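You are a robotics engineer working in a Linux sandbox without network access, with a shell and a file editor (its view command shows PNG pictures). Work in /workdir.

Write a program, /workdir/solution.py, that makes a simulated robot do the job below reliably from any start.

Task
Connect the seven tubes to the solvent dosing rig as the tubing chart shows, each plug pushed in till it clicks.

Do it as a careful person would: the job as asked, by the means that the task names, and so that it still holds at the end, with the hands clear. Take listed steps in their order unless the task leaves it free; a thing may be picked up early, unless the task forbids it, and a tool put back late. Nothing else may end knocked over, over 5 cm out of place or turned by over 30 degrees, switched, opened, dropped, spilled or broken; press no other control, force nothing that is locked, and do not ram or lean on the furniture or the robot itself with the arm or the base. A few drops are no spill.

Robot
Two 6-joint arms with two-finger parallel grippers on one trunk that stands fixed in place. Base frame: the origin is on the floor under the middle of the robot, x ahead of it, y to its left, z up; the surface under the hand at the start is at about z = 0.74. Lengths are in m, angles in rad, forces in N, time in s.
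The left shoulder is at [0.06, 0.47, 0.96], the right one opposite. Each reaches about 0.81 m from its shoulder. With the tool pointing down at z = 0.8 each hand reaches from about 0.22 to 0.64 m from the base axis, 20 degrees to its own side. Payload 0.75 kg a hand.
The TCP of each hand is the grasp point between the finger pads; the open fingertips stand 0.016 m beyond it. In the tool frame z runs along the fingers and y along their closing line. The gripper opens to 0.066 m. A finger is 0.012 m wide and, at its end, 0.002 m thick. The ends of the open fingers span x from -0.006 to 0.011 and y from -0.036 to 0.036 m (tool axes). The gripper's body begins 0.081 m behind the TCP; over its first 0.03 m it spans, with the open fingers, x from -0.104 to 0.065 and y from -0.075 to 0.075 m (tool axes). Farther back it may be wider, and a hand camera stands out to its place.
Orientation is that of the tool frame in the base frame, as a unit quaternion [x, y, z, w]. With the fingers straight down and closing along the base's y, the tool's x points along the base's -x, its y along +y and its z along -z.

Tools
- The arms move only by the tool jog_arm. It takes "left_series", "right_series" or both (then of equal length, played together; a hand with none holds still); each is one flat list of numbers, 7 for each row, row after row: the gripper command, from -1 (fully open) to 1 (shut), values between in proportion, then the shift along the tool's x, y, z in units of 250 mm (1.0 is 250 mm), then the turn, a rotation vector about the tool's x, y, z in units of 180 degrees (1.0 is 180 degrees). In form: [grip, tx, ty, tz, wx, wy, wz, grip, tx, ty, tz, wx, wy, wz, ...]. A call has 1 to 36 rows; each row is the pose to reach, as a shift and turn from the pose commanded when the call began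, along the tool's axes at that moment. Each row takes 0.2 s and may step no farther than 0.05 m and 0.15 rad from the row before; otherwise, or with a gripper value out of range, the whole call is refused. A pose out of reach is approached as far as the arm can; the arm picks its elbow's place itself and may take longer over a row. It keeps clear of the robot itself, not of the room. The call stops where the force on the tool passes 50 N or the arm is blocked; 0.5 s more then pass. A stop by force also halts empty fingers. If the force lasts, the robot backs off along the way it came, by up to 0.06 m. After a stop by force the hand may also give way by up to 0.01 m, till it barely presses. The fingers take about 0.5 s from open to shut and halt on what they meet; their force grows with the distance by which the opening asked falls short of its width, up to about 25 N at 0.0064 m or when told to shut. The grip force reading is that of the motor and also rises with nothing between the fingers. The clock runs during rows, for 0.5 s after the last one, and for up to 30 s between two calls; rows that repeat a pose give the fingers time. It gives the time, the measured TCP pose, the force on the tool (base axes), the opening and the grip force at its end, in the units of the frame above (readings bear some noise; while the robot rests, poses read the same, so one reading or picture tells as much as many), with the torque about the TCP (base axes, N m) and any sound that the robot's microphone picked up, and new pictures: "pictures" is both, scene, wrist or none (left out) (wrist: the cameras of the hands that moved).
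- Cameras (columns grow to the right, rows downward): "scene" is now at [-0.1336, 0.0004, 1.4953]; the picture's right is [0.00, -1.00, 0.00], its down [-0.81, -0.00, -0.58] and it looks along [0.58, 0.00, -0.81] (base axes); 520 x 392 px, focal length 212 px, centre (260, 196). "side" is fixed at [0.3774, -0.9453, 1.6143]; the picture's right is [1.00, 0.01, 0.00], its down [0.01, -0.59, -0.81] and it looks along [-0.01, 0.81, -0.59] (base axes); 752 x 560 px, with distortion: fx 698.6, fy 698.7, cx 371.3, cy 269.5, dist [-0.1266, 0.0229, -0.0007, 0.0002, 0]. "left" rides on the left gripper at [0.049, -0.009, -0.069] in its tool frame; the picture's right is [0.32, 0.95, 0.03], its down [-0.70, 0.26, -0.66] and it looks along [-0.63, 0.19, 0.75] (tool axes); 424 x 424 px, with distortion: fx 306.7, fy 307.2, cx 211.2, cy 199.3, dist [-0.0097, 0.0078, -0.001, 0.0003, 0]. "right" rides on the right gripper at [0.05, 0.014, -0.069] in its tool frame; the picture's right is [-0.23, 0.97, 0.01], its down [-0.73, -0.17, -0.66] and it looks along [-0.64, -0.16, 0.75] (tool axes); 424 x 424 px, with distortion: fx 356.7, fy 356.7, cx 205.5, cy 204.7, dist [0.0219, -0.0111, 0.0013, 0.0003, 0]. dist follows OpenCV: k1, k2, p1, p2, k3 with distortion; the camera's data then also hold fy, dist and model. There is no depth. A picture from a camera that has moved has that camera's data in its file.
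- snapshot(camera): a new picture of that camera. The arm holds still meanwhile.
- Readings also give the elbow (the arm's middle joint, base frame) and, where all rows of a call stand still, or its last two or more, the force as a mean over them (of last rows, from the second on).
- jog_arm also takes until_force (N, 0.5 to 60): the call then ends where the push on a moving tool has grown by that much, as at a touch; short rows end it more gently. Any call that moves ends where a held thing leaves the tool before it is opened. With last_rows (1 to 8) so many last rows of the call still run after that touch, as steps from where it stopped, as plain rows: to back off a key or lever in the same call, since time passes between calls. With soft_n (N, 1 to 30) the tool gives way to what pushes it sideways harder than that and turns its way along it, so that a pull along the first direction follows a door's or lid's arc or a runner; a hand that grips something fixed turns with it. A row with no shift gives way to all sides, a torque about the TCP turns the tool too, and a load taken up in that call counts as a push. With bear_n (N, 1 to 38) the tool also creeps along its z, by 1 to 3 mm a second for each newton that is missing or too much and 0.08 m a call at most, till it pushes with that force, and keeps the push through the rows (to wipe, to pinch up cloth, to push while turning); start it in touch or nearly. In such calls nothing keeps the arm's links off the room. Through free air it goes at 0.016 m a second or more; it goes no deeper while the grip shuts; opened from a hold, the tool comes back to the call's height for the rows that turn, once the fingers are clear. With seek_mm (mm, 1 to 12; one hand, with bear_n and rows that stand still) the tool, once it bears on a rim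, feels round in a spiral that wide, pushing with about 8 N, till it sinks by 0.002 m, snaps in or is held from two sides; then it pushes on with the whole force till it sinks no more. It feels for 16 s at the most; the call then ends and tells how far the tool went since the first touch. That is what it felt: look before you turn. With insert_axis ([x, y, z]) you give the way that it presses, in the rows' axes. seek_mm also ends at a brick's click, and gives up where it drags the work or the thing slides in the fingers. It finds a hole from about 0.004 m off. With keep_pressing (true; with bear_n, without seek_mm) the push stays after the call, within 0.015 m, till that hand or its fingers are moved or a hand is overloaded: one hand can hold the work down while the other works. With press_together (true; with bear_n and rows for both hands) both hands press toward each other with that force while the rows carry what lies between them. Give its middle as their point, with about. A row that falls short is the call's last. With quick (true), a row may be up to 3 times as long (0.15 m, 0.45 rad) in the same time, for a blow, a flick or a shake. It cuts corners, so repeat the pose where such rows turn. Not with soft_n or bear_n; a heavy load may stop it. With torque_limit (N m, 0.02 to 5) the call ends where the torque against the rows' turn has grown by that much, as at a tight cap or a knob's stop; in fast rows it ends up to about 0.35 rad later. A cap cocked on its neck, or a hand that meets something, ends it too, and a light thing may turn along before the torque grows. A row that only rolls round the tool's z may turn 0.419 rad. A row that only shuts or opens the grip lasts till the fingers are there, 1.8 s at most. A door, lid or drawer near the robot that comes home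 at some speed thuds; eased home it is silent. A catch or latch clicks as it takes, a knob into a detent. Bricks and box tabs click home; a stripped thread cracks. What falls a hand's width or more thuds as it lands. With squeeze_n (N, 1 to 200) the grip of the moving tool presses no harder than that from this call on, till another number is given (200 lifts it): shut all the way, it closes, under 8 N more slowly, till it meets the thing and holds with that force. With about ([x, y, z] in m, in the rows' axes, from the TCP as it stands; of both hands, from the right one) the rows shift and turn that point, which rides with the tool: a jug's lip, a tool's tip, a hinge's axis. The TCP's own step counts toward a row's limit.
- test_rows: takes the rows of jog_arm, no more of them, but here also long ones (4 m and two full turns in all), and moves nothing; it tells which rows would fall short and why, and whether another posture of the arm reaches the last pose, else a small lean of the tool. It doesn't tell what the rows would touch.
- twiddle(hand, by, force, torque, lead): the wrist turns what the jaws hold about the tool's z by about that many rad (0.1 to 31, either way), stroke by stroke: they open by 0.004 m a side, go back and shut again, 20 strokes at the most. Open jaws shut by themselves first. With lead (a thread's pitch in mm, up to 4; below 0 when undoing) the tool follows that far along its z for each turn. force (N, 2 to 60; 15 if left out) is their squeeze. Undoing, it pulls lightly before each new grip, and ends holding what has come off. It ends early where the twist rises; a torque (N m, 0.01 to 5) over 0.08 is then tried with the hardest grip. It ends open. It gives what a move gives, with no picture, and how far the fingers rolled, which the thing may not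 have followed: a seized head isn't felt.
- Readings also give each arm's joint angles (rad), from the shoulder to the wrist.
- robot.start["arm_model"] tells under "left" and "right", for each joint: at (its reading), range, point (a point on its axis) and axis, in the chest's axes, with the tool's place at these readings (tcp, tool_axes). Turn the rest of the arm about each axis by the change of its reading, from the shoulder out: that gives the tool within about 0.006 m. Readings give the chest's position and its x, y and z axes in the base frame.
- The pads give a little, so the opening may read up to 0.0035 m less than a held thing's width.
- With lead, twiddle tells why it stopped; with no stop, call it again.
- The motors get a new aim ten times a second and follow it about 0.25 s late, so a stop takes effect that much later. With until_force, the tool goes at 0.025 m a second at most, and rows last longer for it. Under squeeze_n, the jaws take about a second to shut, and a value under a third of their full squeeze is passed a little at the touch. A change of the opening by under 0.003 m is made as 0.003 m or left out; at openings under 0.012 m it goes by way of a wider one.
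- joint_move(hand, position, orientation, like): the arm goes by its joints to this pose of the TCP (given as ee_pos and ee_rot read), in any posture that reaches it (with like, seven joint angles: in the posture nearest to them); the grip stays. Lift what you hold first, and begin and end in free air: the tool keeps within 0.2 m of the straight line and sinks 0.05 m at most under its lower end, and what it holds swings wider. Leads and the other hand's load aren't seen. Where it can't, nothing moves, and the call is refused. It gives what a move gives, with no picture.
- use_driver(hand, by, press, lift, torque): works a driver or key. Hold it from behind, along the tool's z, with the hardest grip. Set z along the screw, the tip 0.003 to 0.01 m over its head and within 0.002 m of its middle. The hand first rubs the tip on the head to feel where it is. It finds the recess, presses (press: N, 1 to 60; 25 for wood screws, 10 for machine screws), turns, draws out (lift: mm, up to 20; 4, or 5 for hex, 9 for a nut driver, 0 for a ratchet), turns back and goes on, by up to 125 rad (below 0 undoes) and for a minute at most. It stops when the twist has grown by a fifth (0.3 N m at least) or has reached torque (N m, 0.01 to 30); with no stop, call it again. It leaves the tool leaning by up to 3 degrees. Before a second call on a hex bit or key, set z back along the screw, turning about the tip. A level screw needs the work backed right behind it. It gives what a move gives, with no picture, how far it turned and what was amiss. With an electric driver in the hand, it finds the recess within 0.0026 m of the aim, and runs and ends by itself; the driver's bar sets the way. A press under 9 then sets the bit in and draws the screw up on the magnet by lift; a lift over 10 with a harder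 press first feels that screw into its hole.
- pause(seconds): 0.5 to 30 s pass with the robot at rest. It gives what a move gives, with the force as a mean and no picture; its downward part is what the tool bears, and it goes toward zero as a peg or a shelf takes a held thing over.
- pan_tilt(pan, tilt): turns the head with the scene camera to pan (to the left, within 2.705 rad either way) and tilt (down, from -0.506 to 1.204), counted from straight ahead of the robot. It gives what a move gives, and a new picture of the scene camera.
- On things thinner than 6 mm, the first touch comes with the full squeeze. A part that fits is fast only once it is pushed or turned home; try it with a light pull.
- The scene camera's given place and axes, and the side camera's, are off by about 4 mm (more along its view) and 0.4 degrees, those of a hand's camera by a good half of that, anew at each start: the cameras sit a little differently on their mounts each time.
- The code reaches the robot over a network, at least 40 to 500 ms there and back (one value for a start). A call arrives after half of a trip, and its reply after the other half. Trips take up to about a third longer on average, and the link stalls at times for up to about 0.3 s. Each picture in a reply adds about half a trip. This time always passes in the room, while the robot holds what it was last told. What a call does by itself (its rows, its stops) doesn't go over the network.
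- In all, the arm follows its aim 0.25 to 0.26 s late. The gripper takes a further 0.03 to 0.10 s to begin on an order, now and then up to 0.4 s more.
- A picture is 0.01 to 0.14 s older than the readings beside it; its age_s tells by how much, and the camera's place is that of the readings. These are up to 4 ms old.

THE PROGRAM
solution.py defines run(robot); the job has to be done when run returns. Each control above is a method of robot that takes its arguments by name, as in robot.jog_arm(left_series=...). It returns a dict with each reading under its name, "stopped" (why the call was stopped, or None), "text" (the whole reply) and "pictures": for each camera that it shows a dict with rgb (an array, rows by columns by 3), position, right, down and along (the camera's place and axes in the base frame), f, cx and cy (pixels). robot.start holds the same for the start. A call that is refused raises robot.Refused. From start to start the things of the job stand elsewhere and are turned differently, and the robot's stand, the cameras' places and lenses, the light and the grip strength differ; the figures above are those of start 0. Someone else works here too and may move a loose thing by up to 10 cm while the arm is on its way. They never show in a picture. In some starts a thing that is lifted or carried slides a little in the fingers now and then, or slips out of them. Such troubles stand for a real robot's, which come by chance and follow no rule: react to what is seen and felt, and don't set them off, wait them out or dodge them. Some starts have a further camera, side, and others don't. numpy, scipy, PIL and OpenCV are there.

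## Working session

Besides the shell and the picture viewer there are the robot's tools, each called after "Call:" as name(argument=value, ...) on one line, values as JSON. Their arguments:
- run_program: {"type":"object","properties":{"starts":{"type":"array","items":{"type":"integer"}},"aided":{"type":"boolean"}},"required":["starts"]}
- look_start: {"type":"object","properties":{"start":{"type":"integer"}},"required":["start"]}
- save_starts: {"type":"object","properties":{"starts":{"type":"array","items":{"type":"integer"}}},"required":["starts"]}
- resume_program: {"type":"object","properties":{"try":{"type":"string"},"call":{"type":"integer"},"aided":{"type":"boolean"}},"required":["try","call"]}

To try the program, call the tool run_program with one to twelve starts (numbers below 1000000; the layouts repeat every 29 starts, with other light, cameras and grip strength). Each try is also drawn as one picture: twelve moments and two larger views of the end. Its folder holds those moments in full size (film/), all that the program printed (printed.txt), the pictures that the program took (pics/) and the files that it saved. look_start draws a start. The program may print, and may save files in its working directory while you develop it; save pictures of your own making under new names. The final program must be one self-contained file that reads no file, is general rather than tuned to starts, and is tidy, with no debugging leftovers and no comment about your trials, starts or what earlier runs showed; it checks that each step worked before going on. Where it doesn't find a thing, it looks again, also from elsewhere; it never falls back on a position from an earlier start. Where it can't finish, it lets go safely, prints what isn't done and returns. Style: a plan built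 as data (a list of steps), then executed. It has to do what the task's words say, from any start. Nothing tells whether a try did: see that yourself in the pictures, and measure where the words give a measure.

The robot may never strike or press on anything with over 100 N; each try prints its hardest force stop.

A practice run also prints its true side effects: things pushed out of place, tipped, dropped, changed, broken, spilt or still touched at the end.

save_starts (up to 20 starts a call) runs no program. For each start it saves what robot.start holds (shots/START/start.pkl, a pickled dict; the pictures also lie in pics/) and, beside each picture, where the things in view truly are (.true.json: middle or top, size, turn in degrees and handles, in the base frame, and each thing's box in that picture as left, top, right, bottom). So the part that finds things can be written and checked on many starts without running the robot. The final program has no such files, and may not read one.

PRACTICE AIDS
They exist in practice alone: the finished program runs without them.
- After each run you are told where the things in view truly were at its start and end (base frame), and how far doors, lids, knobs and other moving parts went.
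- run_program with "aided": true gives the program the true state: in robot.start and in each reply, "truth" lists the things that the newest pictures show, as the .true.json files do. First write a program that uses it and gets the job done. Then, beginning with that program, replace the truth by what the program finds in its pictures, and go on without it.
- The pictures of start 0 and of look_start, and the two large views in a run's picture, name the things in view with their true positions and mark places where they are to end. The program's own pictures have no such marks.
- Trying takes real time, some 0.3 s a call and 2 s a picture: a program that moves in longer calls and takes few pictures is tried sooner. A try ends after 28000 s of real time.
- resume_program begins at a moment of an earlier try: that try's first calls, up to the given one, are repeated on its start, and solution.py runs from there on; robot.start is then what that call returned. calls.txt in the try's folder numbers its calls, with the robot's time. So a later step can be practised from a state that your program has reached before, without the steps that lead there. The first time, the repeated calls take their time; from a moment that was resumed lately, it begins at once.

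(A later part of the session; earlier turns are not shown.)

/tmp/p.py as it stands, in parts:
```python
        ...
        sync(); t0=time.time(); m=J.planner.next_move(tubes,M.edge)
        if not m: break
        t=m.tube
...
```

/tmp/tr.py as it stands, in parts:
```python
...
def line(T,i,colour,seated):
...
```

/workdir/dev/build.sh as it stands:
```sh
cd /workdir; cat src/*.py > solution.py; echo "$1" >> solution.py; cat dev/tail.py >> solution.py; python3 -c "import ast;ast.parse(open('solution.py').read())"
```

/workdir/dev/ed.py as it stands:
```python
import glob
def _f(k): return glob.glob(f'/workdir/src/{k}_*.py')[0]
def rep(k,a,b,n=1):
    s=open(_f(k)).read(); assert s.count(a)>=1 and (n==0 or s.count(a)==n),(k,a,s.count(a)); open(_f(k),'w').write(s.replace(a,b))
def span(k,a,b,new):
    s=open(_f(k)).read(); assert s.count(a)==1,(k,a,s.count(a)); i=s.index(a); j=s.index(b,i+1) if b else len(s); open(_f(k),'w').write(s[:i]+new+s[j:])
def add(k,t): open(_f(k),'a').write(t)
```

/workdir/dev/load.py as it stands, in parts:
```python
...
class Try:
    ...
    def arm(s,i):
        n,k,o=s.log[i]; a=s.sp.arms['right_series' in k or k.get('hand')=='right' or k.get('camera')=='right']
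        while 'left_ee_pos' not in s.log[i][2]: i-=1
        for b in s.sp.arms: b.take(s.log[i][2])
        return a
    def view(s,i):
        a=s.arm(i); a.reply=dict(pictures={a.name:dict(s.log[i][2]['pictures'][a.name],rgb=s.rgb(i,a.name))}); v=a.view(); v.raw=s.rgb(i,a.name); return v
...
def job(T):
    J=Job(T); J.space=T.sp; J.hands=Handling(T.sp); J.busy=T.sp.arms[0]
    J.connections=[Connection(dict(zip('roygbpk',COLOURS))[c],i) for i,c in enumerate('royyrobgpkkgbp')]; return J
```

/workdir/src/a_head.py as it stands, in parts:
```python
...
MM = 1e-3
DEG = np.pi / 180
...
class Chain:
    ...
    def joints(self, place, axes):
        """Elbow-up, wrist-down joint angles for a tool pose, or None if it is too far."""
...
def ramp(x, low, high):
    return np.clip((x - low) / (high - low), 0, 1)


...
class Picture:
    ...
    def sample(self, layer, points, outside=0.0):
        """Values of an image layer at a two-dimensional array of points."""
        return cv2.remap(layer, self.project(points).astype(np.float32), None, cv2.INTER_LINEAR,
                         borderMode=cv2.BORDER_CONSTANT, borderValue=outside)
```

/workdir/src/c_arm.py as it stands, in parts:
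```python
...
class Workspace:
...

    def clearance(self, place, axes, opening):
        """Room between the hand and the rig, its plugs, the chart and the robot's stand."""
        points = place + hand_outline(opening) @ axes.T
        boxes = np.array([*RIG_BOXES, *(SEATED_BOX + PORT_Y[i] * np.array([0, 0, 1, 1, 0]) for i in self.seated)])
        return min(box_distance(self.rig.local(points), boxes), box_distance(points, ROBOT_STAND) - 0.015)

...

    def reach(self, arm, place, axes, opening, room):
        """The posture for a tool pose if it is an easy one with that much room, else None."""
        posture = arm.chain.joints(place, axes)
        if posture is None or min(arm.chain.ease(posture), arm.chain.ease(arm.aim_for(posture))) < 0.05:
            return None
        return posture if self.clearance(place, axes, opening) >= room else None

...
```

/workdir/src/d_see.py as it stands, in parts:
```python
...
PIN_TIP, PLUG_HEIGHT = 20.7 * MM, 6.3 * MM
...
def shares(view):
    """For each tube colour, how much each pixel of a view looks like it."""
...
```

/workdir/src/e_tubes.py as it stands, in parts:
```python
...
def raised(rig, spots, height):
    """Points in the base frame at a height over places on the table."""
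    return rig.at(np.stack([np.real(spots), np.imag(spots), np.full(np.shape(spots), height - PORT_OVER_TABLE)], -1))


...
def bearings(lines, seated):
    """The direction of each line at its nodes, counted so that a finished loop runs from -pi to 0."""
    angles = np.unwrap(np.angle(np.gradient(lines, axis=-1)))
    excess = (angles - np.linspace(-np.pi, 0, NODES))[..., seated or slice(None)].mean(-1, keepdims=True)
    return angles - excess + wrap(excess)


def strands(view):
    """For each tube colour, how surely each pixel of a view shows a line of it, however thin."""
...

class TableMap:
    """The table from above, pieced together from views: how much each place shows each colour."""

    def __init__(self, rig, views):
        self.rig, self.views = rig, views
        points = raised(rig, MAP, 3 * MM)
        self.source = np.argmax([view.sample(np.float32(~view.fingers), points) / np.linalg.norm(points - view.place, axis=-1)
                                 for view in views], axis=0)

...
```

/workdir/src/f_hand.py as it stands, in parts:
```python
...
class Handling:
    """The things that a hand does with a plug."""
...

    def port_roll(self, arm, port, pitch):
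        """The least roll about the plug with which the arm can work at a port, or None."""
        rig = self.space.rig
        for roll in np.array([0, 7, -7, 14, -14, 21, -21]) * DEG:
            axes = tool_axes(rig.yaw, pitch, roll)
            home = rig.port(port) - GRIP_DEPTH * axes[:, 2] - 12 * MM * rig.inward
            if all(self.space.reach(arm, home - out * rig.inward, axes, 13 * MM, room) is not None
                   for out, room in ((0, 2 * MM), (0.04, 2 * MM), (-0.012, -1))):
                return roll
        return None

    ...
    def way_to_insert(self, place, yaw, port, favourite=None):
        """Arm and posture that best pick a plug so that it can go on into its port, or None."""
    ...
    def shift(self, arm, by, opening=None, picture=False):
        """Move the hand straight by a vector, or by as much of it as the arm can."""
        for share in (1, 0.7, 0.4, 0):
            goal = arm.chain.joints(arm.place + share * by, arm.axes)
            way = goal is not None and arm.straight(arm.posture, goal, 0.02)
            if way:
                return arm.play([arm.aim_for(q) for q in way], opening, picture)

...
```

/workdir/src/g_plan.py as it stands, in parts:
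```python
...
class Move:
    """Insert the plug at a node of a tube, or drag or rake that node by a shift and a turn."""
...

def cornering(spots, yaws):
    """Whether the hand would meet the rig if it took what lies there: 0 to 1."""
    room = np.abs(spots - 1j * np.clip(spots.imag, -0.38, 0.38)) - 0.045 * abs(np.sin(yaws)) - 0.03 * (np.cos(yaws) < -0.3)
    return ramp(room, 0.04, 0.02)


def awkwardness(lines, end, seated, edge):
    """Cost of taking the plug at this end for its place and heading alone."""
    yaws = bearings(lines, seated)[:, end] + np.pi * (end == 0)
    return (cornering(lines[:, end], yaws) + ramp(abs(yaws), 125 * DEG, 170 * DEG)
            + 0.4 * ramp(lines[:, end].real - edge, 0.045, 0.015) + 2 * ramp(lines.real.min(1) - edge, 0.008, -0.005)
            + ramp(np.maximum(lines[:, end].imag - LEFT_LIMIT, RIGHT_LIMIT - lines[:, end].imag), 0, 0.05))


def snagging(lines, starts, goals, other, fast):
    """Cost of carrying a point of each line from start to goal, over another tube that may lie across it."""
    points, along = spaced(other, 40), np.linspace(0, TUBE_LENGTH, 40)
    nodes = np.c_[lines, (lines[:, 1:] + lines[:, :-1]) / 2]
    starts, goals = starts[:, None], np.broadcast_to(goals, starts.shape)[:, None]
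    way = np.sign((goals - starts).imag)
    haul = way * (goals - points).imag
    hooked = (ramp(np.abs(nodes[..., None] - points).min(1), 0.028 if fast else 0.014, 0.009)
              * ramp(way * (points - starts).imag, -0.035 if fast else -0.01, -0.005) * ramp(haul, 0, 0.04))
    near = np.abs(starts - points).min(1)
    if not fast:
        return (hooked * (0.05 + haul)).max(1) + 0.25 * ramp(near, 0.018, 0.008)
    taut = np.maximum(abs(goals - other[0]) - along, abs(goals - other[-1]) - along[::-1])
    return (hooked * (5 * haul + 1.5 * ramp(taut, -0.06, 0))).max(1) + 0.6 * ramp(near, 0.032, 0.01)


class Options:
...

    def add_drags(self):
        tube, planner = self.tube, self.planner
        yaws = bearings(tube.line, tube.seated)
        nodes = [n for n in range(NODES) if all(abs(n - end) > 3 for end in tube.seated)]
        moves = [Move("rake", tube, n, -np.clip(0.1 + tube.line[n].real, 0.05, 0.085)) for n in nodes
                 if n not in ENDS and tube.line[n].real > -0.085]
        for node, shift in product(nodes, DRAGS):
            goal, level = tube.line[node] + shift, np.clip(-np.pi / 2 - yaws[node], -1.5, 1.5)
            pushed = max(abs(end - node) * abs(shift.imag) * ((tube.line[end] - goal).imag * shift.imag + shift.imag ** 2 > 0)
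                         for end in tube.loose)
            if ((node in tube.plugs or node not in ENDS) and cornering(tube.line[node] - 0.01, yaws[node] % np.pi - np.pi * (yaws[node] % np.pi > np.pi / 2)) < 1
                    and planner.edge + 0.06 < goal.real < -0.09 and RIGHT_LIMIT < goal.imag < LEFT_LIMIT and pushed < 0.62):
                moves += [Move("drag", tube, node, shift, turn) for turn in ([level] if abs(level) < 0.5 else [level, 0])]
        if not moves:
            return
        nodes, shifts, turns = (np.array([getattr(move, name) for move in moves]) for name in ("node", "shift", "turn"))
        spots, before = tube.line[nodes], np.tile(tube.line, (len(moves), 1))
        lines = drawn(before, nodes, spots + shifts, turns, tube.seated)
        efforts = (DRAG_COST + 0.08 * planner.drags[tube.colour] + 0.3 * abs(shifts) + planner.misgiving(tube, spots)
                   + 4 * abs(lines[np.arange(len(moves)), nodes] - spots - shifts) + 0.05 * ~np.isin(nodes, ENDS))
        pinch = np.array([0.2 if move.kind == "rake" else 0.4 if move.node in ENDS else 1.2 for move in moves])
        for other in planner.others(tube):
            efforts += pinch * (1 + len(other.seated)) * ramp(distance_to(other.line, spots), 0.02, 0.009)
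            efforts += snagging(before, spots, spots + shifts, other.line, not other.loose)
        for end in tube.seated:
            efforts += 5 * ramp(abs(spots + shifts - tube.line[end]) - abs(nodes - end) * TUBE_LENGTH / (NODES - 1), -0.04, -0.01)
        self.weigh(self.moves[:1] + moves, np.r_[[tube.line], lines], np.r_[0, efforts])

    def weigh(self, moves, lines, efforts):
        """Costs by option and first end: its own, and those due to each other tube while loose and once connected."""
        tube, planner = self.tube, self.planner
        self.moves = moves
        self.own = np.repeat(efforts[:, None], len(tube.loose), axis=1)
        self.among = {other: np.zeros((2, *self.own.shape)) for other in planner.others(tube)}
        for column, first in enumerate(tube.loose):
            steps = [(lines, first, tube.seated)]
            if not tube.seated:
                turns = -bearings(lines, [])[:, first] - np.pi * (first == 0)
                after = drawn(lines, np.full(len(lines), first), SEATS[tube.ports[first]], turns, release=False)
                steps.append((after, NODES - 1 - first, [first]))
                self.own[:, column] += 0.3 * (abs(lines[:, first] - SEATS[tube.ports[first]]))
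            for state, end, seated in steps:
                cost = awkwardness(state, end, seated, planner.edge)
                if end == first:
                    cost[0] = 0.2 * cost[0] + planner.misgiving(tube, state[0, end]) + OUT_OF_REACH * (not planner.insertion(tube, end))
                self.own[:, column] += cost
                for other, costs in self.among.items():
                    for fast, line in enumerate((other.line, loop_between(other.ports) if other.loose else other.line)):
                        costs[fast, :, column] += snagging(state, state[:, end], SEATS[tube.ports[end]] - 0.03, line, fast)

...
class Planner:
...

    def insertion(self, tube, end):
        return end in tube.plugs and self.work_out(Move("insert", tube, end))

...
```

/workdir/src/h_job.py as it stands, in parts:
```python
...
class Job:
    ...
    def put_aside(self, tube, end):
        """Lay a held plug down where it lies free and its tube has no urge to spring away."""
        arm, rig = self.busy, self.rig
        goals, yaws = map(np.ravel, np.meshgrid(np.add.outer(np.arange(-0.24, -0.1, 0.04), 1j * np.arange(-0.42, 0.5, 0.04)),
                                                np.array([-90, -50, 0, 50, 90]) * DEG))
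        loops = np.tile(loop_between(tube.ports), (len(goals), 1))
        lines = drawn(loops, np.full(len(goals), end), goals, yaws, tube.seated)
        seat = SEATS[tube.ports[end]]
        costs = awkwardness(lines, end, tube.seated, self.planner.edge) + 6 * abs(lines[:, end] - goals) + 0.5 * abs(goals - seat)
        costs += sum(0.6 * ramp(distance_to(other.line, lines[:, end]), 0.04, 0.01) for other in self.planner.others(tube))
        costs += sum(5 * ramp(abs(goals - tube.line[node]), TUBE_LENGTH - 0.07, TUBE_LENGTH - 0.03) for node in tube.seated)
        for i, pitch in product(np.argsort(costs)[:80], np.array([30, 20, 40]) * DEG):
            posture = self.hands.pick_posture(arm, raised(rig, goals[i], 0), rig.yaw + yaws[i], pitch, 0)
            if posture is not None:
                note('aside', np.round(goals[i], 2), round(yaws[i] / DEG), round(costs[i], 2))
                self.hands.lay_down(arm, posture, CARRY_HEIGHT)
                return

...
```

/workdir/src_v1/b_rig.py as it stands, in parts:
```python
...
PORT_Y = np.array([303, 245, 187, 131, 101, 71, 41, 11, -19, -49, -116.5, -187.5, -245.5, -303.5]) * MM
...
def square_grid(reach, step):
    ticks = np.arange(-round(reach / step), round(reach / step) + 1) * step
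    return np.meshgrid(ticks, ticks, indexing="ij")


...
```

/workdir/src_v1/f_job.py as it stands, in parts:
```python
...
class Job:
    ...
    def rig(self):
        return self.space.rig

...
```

View /workdir/v/a.png

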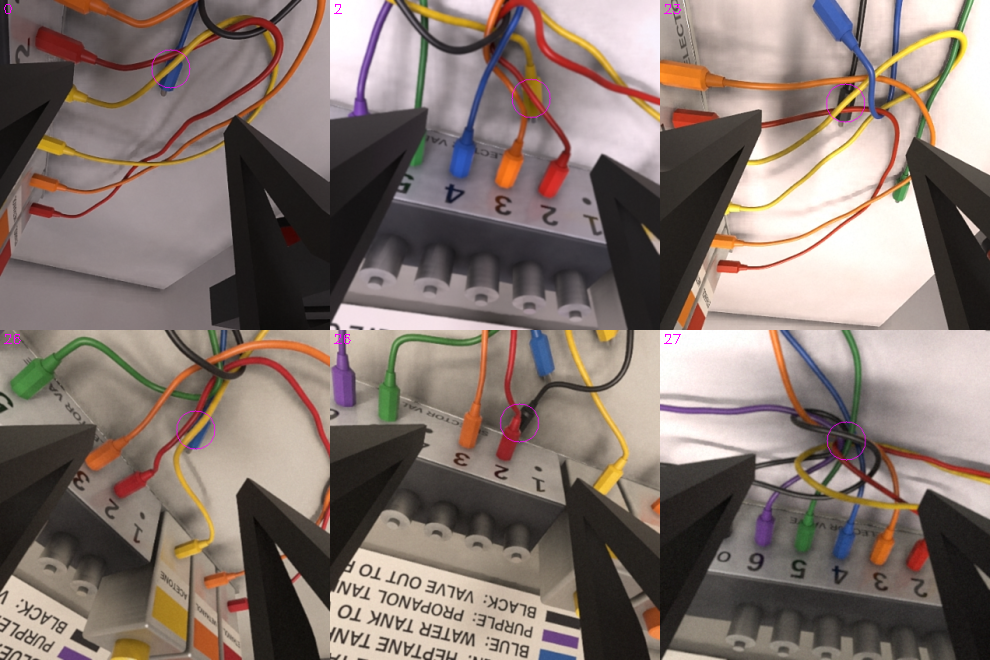

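```bash
cd /workdir; sed -i 's/J.busy=T.sp.arms\[0\]/J.busy=T.sp.arms[0]; J.planner=Planner(J.hands)/' dev/load.py; python3 - <<'E'
exec(open('dev/ed.py').read())
rep('e','class TableMap:','''def find_stretch(view, rig, colour, spot):
    """Place and direction of the bit of tube that lies nearest to spot, or None."""
    x, y = square_grid(0.03, 0.5 * MM)
    spots = spot + x + 1j * y
    shown = np.uint8(view.sample(strands(view)[colour] * shares(view)[colour], raised(rig, spots, 2.5 * MM)) > 0.3)
    spots = spots[cv2.erode(shown, np.ones((3, 3))) > 0]
    if not len(spots) or abs(spots - spot).min() > 0.012:
        return None
    spots = spots[abs(spots - spots[abs(spots - spot).argmin()]) < 0.012]
    return raised(rig, spots.mean(), 2 * MM), rig.yaw + np.angle(np.square(spots - spots.mean()).sum()) / 2


class TableMap:''')
E
time python3 /tmp/p.py 0 2 4 6 15 23 26 27
```

```text
== 0 1.8 [('pur', 1)]
[drag bla3l -0.09+0.00j 1s] [drag blu9l -0.14-0.06j 1s] [rake yel1l -0.07 2s] [drag gre15r 0.00-0.06j 2s] [drag pur0l 0.04+0.00j 2s] [drag pur13l 0.00+0.00j 2s] [drag pur13l 0.00+0.00j 2s] [drag pur14r 0.04-0.06j 2s] 
plan yel0:0.17 red0:0.21 blu0:0.02 gre0:0.22 pur15:0.06 ora0:0.23 bla0:0.11
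 yel0l yel15l red0l red15l blu0l blu15r gre0l gre15r pur15r pur0l ora0l ora15l bla0l bla15l
== 2 2.7 [('gre', 1), ('bla', 1)]
[drag yel0l -0.09+0.24j 1s] [drag red0l 0.04+0.24j 1s] [rake blu13r -0.09 1s] [rake blu2l -0.07 1s] [drag bla15r -0.04-0.06j 1s] [drag pur15r 0.10-0.30j 1s] 
plan bla0:0.57 blu15:0.16 yel15:0.24 red15:0.05 gre15:0.08 pur15:0.11 ora15:0.20
 bla0l [drag bla15r -0.04+0.06j 1s] bla15r blu15r blu0l gre15l [drag gre0l 0.00+0.00j 1s] [drag gre0l 0.00+0.00j 1s] [drag gre1l 0.00+0.00j 1s] [drag gre0l 0.00+0.00j 1s] [drag gre0l 0.00+0.00j 1s] [drag gre1l 0.00+0.00j 1s] [drag gre0l 0.00+0.00j 1s] [drag gre0l 0.00+0.00j 1s] [drag gre0l 0.00+0.00j 1s] [drag gre1l 0.00+0.00j 1s] [drag gre0l 0.00+0.00j 1s] [drag gre0l 0.00+0.00j 1s] [drag gre1l 0.00+0.00j 1s] [drag gre0l 0.00+0.00j 1s] [drag gre0l 0.00+0.00j 1s] [drag gre1l 0.00+0.00j 1s] [drag gre0l 0.00+0.00j 1s] [drag gre1l 0.00+0.00j 1s]
== 4 2.8 []
[drag bla14r 0.00-0.18j 1s] [drag blu15r -0.14-0.12j 1s] [drag yel0l -0.04+0.18j 1s] 
plan yel0:0.13 red15:0.08 bla0:0.20 blu0:0.30 gre0:0.06 pur15:0.07 ora0:0.09
 yel0l yel15l red15l red0l bla0l bla15r blu0l blu15r gre0l gre15r pur15r pur0l ora0l ora15l
== 6 2.3 []
[drag bla7r -0.14+0.00j 1s] [drag yel1l -0.04+0.18j 1s] [drag red0l -0.04+0.18j 1s] [drag blu9l -0.14-0.06j 1s] 
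plan blu15:0.17 pur15:0.12 gre0:0.10 yel15:0.06 red15:0.05 bla15:0.15 ora15:0.18
 blu15r blu0l [drag bla4l -0.04+0.00j 1s] pur15r pur0l gre0l gre15r bla15r bla0l yel15l yel0l red15l red0l ora15l ora0l
== 15 1.8 [('ora', 1)]
[drag yel13r -0.14+0.00j 1s] [drag red0l 0.00+0.18j 1s] [drag yel7l -0.09-0.06j 1s] [rake blu1l -0.08 1s] [drag ora0l 0.10+0.24j 1s] [drag blu2l -0.14+0.24j 1s] [drag blu15l -0.09-0.24j 1s] [drag yel0l -0.09+0.30j 1s] [rake bla13r -0.08 1s] [drag bla7l -0.14-0.06j 1s] [drag bla15r 0.00-0.06j 2s] 
plan bla0:0.04 gre15:0.56 blu15:0.15 pur0:0.15 yel15:0.06 red15:0.05 ora0:0.06
 bla0l bla15r [drag gre13r 0.04-0.18j 1s] blu15r blu0l yel15l yel0l red15l red0l gre15r gre0l pur0l pur15r ora0l ora15l
== 23 2.4 [('gre', 1), ('blu', 1), ('bla', 1)]
[drag yel1l -0.04+0.30j 1s] [drag red0l 0.04+0.24j 1s] [drag ora0l 0.04+0.00j 1s] [rake blu1l -0.09 1s] [drag ora0l 0.00+0.00j 1s] [drag ora4l 0.00+0.00j 2s] [drag ora0l 0.00+0.00j 1s] [drag ora15r -0.04+0.00j 1s] [drag ora5l 0.00+0.00j 1s] [drag ora4l 0.00+0.00j 1s] [drag ora0l 0.00+0.00j 1s] [drag ora0l 0.00+0.00j 1s] [drag ora0l 0.00+0.00j 1s] [drag ora3l 0.00+0.00j 1s] [drag ora0l 0.00+0.00j 1s] [drag ora0l 0.00+0.00j 1s] [drag ora0l 0.00+0.00j 1s] [drag ora0l 0.00+0.00j 1s] [drag ora0l 0.00+0.00j 1s] [drag ora0l 0.00+0.00j 1s] [drag ora0l 0.00+0.00j 1s] [drag ora0l 0.00+0.00j 1s] [drag ora0l 0.00+0.00j 1s] [drag ora15r 0.00+0.00j 1s] [drag ora3l 0.00+0.00j 1s] [drag ora3l 0.00+0.00j 1s] [drag ora0l 0.00+0.00j 1s] [drag ora0l 0.00+0.00j 1s] [drag ora3l 0.00+0.00j 1s] [drag ora0l 0.00+0.00j 1s]
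== 26 2.8 [('ora', 1), ('gre', 1)]
[drag red0l -0.09+0.18j 1s] [rake bla13r -0.05 1s] [drag bla12r -0.09-0.18j 1s] [rake blu13r -0.07 1s] [drag yel3l -0.14+0.18j 1s] [drag yel3l -0.04+0.06j 1s] [rake blu2l -0.08 1s] 
plan bla0:0.18 gre0:0.06 blu15:0.05 pur15:0.08 yel15:0.11 red15:0.04 ora0:0.32
 bla0r bla15r gre0l gre15r blu15r blu0l pur15r pur0l yel15l yel0l red15l red0l ora0l ora15l
== 27 2.3 [('gre', 0), ('pur', 1)]
[drag blu8l -0.09-0.06j 1s] [drag bla13r -0.04-0.18j 1s] [drag gre15r -0.04-0.12j 1s] [rake yel12l -0.07 1s] [rake yel2l -0.09 1s] [drag ora0l 0.04+0.30j 1s] [rake red14l -0.08 1s] 
plan yel0:0.20 red0:0.13 blu15:0.01 gre0:0.27 bla15:0.22 pur15:0.07 ora15:0.07
 yel0l yel15l [drag pur10l 0.00-0.12j 1s] [drag pur13r 0.10-0.12j 1s] [drag bla10r -0.04+0.00j 1s] [drag gre0l -0.04+0.12j 1s] [drag blu15r -0.04-0.12j 1s] red0l red15l ora0l ora15l blu15r blu0l gre15r gre0l pur15r pur0l bla15r bla0l
real	2m57.430s
user	2m57.309s
sys	0m0.300s
```

```bash
cd /workdir; cat > /tmp/r.py <<'E'
exec(open('/workdir/dev/load.py').read())
for s,ports in ((2,(7,10)),(15,(3,12))):
    T=Try(f'011_start{s}'); H=Handling(T.sp); H.port_roll=cache(H.port_roll)
    for port in ports:
        print(s,'port',port,'yaw 130 | 90 | 50 | -50 | -90 | -130; y .5..-.45')
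        for x in (-0.05,-0.07,-0.09,-0.13,-0.2,-0.28):
            print(x,' | '.join(''.join((lambda w:w[0].name[0] if w else '.')(H.way_to_insert(raised(T.rig,complex(x,y),PLUG_HEIGHT),T.rig.yaw+yaw*DEG,port)) for y in np.arange(0.5,-0.46,-0.06)) for yaw in (130,90,50,-50,-90,-130)))
E
time python3 /tmp/r.py
```

```text
2 port 7 yaw 130 | 90 | 50 | -50 | -90 | -130; y .5..-.45
-0.05 ll.............. | ll....lll....... | lllllllllll..... | lllllllllllll... | llll...lll...... | lll.............
-0.07 ll.............. | llllllllll...... | lllllllllll..... | lllllllllllll... | lllllllllllll... | lll.............
-0.09 llll..l......... | llllllllll...... | lllllllllll..... | lllllllllllll... | lllllllllllll... | llllllllllll....
-0.13 lllllllll....... | llllllllll...... | lllllllllll..... | llllllllllllll.. | llllllllllllll.. | lllllllllllll...
-0.2 llllllllll...... | lllllllllll..... | llllllllllll.... | llllllllllllll.. | llllllllllllll.. | lllllllllllll...
-0.28 llllllllll...... | ................ | ................ | l............... | ll.............. | lllllllllllll...
2 port 10 yaw 130 | 90 | 50 | -50 | -90 | -130; y .5..-.45
-0.05 ll............rr | ll....lll.....rr | lllllllllrrrrrrr | lllllllllllllrrr | llll...lll.....r | lll............r
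-0.07 ll............rr | lllllllllrrrrrrr | llllllllllrrrrrr | lllllllllllllrrr | lllllllllllllrrr | lll............r
-0.09 llll..l...rrrrrr | lllllllllrrrrrrr | llllllllllrrrrrr | lllllllllllllrrr | lllllllllllllrrr | llllllllllll...r
-0.13 lllllllllrrrrrrr | lllllllllrrrrrrr | lllllllllllrrrrr | lllllllllllllrrr | lllllllllllllrrr | lllllllllllllrrr
-0.2 lllllllllrrrrrrr | llllllllllrrrrrr | lllllllllllrrrrr | llllllllllllllrr | llllllllllllllrr | lllllllllllllrrr
-0.28 llllllllllrrrrrr | ................ | ................ | l............... | ll.............. | lllllllllllllrrr
15 port 3 yaw 130 | 90 | 50 | -50 | -90 | -130; y .5..-.45
-0.05 ll.............. | ll....ll........ | llllllllll...... | llllllllllll.... | llll...lll...... | lll.............
-0.07 ll.............. | lllllllll....... | llllllllll...... | llllllllllll.... | llllllllllll.... | lll.............
-0.09 lllllll......... | lllllllll....... | llllllllll...... | llllllllllll.... | llllllllllll.... | lllllllllll.....
-0.13 llllllll........ | lllllllll....... | lllllllllll..... | lllllllllllll... | lllllllllllll... | llllllllllll....
-0.2 lllllllll....... | llllllllll...... | lllllllllll..... | llllllllllllll.. | llllllllllllll.. | lllllllllllll...
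-0.28 llllllllll...... | llllllllll...... | lllllll......... | llllllll........ | lllllllllllll... | lllllllllllll...
15 port 12 yaw 130 | 90 | 50 | -50 | -90 | -130; y .5..-.45
-0.05 ..............rr | ..............rr | .........rrrrrrr | ...........rrrrr | ................ | ...............r
-0.07 ..............rr | .........rrrrrrr | .........rrrrrrr | ...........rrrrr | ............rrrr | ...............r
-0.09 ..........rrrrrr | ........rrrrrrrr | ........rrrrrrrr | ...........rrrrr | ............rrrr | ...............r
-0.13 .........rrrrrrr | ........rrrrrrrr | ........rrrrrrrr | ..........rrrrrr | ...........rrrrr | .............rrr
-0.2 ........rrrrrrrr | .......rrrrrrrrr | .......rrrrrrrrr | ..........rrrrrr | ...........rrrrr | ............rrrr
-0.28 ........rrrrrrrr | .......rrrrr.... | ................ | ................ | ...........rrr.. | ...........rrrrr
real	0m6.822s
user	0m6.928s
sys	0m0.084s
```

View /workdir/v/a.png

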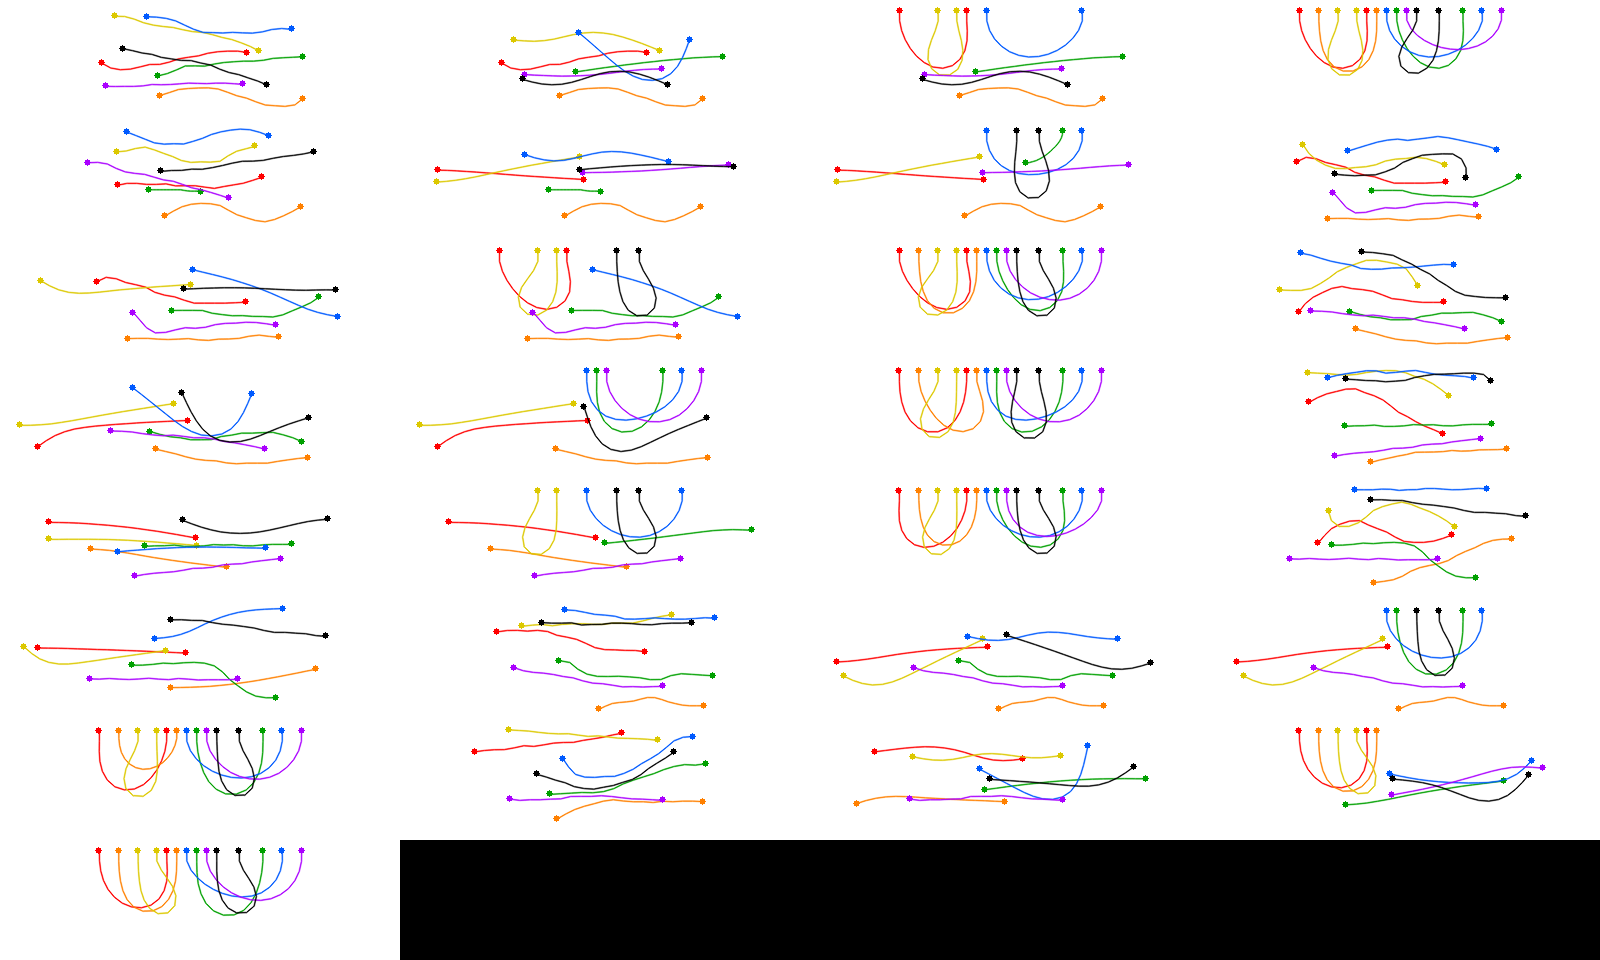

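```bash
cd /workdir; python3 - <<'E'
exec(open('dev/ed.py').read())
span('g','def cornering','def snagging','''def cornering(spots, yaws):
    """Whether the hand would meet the rig if it took what lies there: 0 to 1."""
    return ramp(abs(spots - 1j * np.clip(spots.imag, -0.38, 0.38)) - 0.045 * abs(np.sin(yaws)), 0.045, 0.02)


''')
span('g','    def add_drags','        nodes, shifts, turns =','''    def likely_moves(self):
        """Rakes near the rig, and drags that stay on the table and don't push much tube ahead."""
        tube = self.tube
        for node, (spot, yaw) in enumerate(zip(tube.line, bearings(tube.line, tube.seated))):
            if any(abs(node - end) <= 3 for end in tube.seated) or (node in ENDS and node not in tube.plugs):
                continue
            if node not in ENDS and spot.real > -0.085:
                yield Move("rake", tube, node, -np.clip(0.1 + spot.real, 0.05, 0.085))
            level = np.clip(-np.pi / 2 - yaw, -1.5, 1.5)
            for shift, turn in product(DRAGS, [level] if abs(level) < 0.5 else [level, 0]):
                goal = spot + shift
                pushed = max(abs(end - node) * shift.imag * np.sign((tube.line[end] - spot).imag) for end in tube.loose)
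                if (cornering(spot - 0.01, yaw) < 1 and pushed < 0.62 and (shift or abs(turn) > 0.5)
                        and self.planner.edge + 0.06 < goal.real < -0.09 and RIGHT_LIMIT < goal.imag < LEFT_LIMIT):
                    yield Move("drag", tube, node, shift, turn)

    def add_drags(self):
        tube, planner, moves = self.tube, self.planner, list(self.likely_moves())
        if not moves:
            return
''')
rep('g','''                cost = awkwardness(state, end, seated, planner.edge)
                if end == first:
                    cost[0] = 0.2 * cost[0] +''','''                cost = planner.awkwardness(tube, state, end, seated)
                if end == first:
                    cost[0] = 0.1 * cost[0] +''')
rep('g','''    def insertion(self''','''    def awkwardness(self, tube, lines, end, seated):
        """Cost of taking the plug at this end of each line, for its place and heading alone."""
        spots, yaws = lines[:, end], bearings(lines, seated)[:, end] + np.pi * (end == 0)
        cells = np.round([spots.real / 0.02, spots.imag / 0.03, yaws / 0.3]).T
        handy = np.array([self.handy(tube.ports[end], *cell) for cell in cells])
        return (np.maximum(cornering(spots, yaws), ~handy) + ramp(abs(yaws), 125 * DEG, 170 * DEG)
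                + 0.3 * ramp(spots.real - self.edge, 0.04, 0.015) + 2 * ramp(lines.real.min(1) - self.edge, 0.008, -0.005)
                + ramp(np.maximum(spots.imag - LEFT_LIMIT, RIGHT_LIMIT - spots.imag), 0, 0.05))

    @cache
    def handy(self, port, x, y, yaw):
        """Whether a plug that lies in this cell can go straight into the port."""
        rig = self.hands.space.rig
        return bool(self.hands.way_to_insert(raised(rig, complex(0.02 * x, 0.03 * y), 0), rig.yaw + 0.3 * yaw, port))

    def insertion(self''')
rep('h',"awkwardness(lines, end, tube.seated, self.planner.edge)","self.planner.awkwardness(tube, lines, end, tube.seated)")
rep('f','''    def port_roll(self, arm, port, pitch):
        """The least roll about the plug with which the arm can work at a port, or None."""''','''    @cache
    def port_roll(self, arm, port, pitch):
        """The least roll about the plug with which the arm can work at a port between its neighbours, or None."""''')
rep('f',"axes, 13 * MM, room) is not None","axes, 13 * MM, room, neighbours) is not None")
rep('f',"        for roll in np.array([0, 7,","        neighbours = {port - 1, port + 1} & set(range(len(PORT_Y)))\n        for roll in np.array([0, 7,")
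rep('c',"def clearance(self, place, axes, opening):","def clearance(self, place, axes, opening, seated=None):")
rep('c',"for i in self.seated)","for i in seated or self.seated)")
rep('c',"def reach(self, arm, place, axes, opening, room):","def reach(self, arm, place, axes, opening, room, seated=None):")
rep('c',"if self.clearance(place, axes, opening) >= room else None","if self.clearance(place, axes, opening, seated) >= room else None")
rep('c',"ROBOT_STAND) - 0.015","ROBOT_STAND) - 0.01")
rep('f',"            goal = arm.chain.joints(arm.place + share * by, arm.axes)","            goal = arm.chain.joints(arm.place + share * by, arm.axes)")
E
sed -i 's/if not m: break/if not m: break\n        J.planner.remember(m)/' /tmp/p.py; time python3 /tmp/p.py 0 4 23; bash dev/build.sh "MOST_ROUNDS=36"
```

```text
== 0 2.1 [('pur', 1)]
[drag bla3l -0.09+0.00j 7s] [drag blu9l -0.14-0.06j 2s] [rake yel1l -0.07 3s] [drag gre15r 0.00-0.06j 2s] [drag pur13r 0.10-0.12j 2s] [drag yel0l -0.04+0.24j 2s] [drag red0l 0.00+0.18j 2s] 
plan blu0:0.03 gre15:0.17 yel15:0.04 red15:0.05 pur15:0.04 ora0:0.23 bla0:0.11
 blu0l blu15r gre15r gre0l yel15l yel0l [drag bla15r 0.04-0.12j 1s] red15l red0l pur15r pur0l ora0l ora15l bla0l bla15r
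== 4 3.0 []
[drag bla14r 0.00-0.18j 7s] [drag blu15r -0.14-0.12j 2s] [drag yel0l -0.04+0.18j 2s] 
plan yel0:0.13 red0:0.03 bla0:0.20 blu0:0.22 gre0:0.06 pur15:0.07 ora0:0.08
 yel0l yel15l red0l red15l bla0l bla15r blu0l blu15r gre0l gre15r pur15r pur0l ora0l ora15l
== 23 2.3 [('gre', 1), ('blu', 1), ('bla', 1)]
[drag gre15r 0.04-0.18j 6s] [drag bla8r -0.14-0.06j 1s] [drag red15r -0.09-0.12j 2s] [rake blu14r -0.09 1s] [drag blu12r -0.14-0.18j 2s] [drag pur7l 0.00-0.06j 2s] [drag ora0l 0.04+0.12j 2s] [drag yel0l -0.04+0.24j 2s] 
plan yel15:0.05 red0:0.06 ora0:0.14 bla0:0.21 blu0:0.14 gre0:0.06 pur15:0.07
 yel15l yel0l [drag red5l 0.04+0.12j 1s] red0l red15l ora0l ora15l bla0l bla15r [drag pur6l 0.00-0.06j 1s] [drag blu8r -0.04+0.00j 1s] blu0l blu15r gre0l gre15r pur15r pur0l
real	1m3.818s
user	1m3.716s
sys	0m0.156s
```

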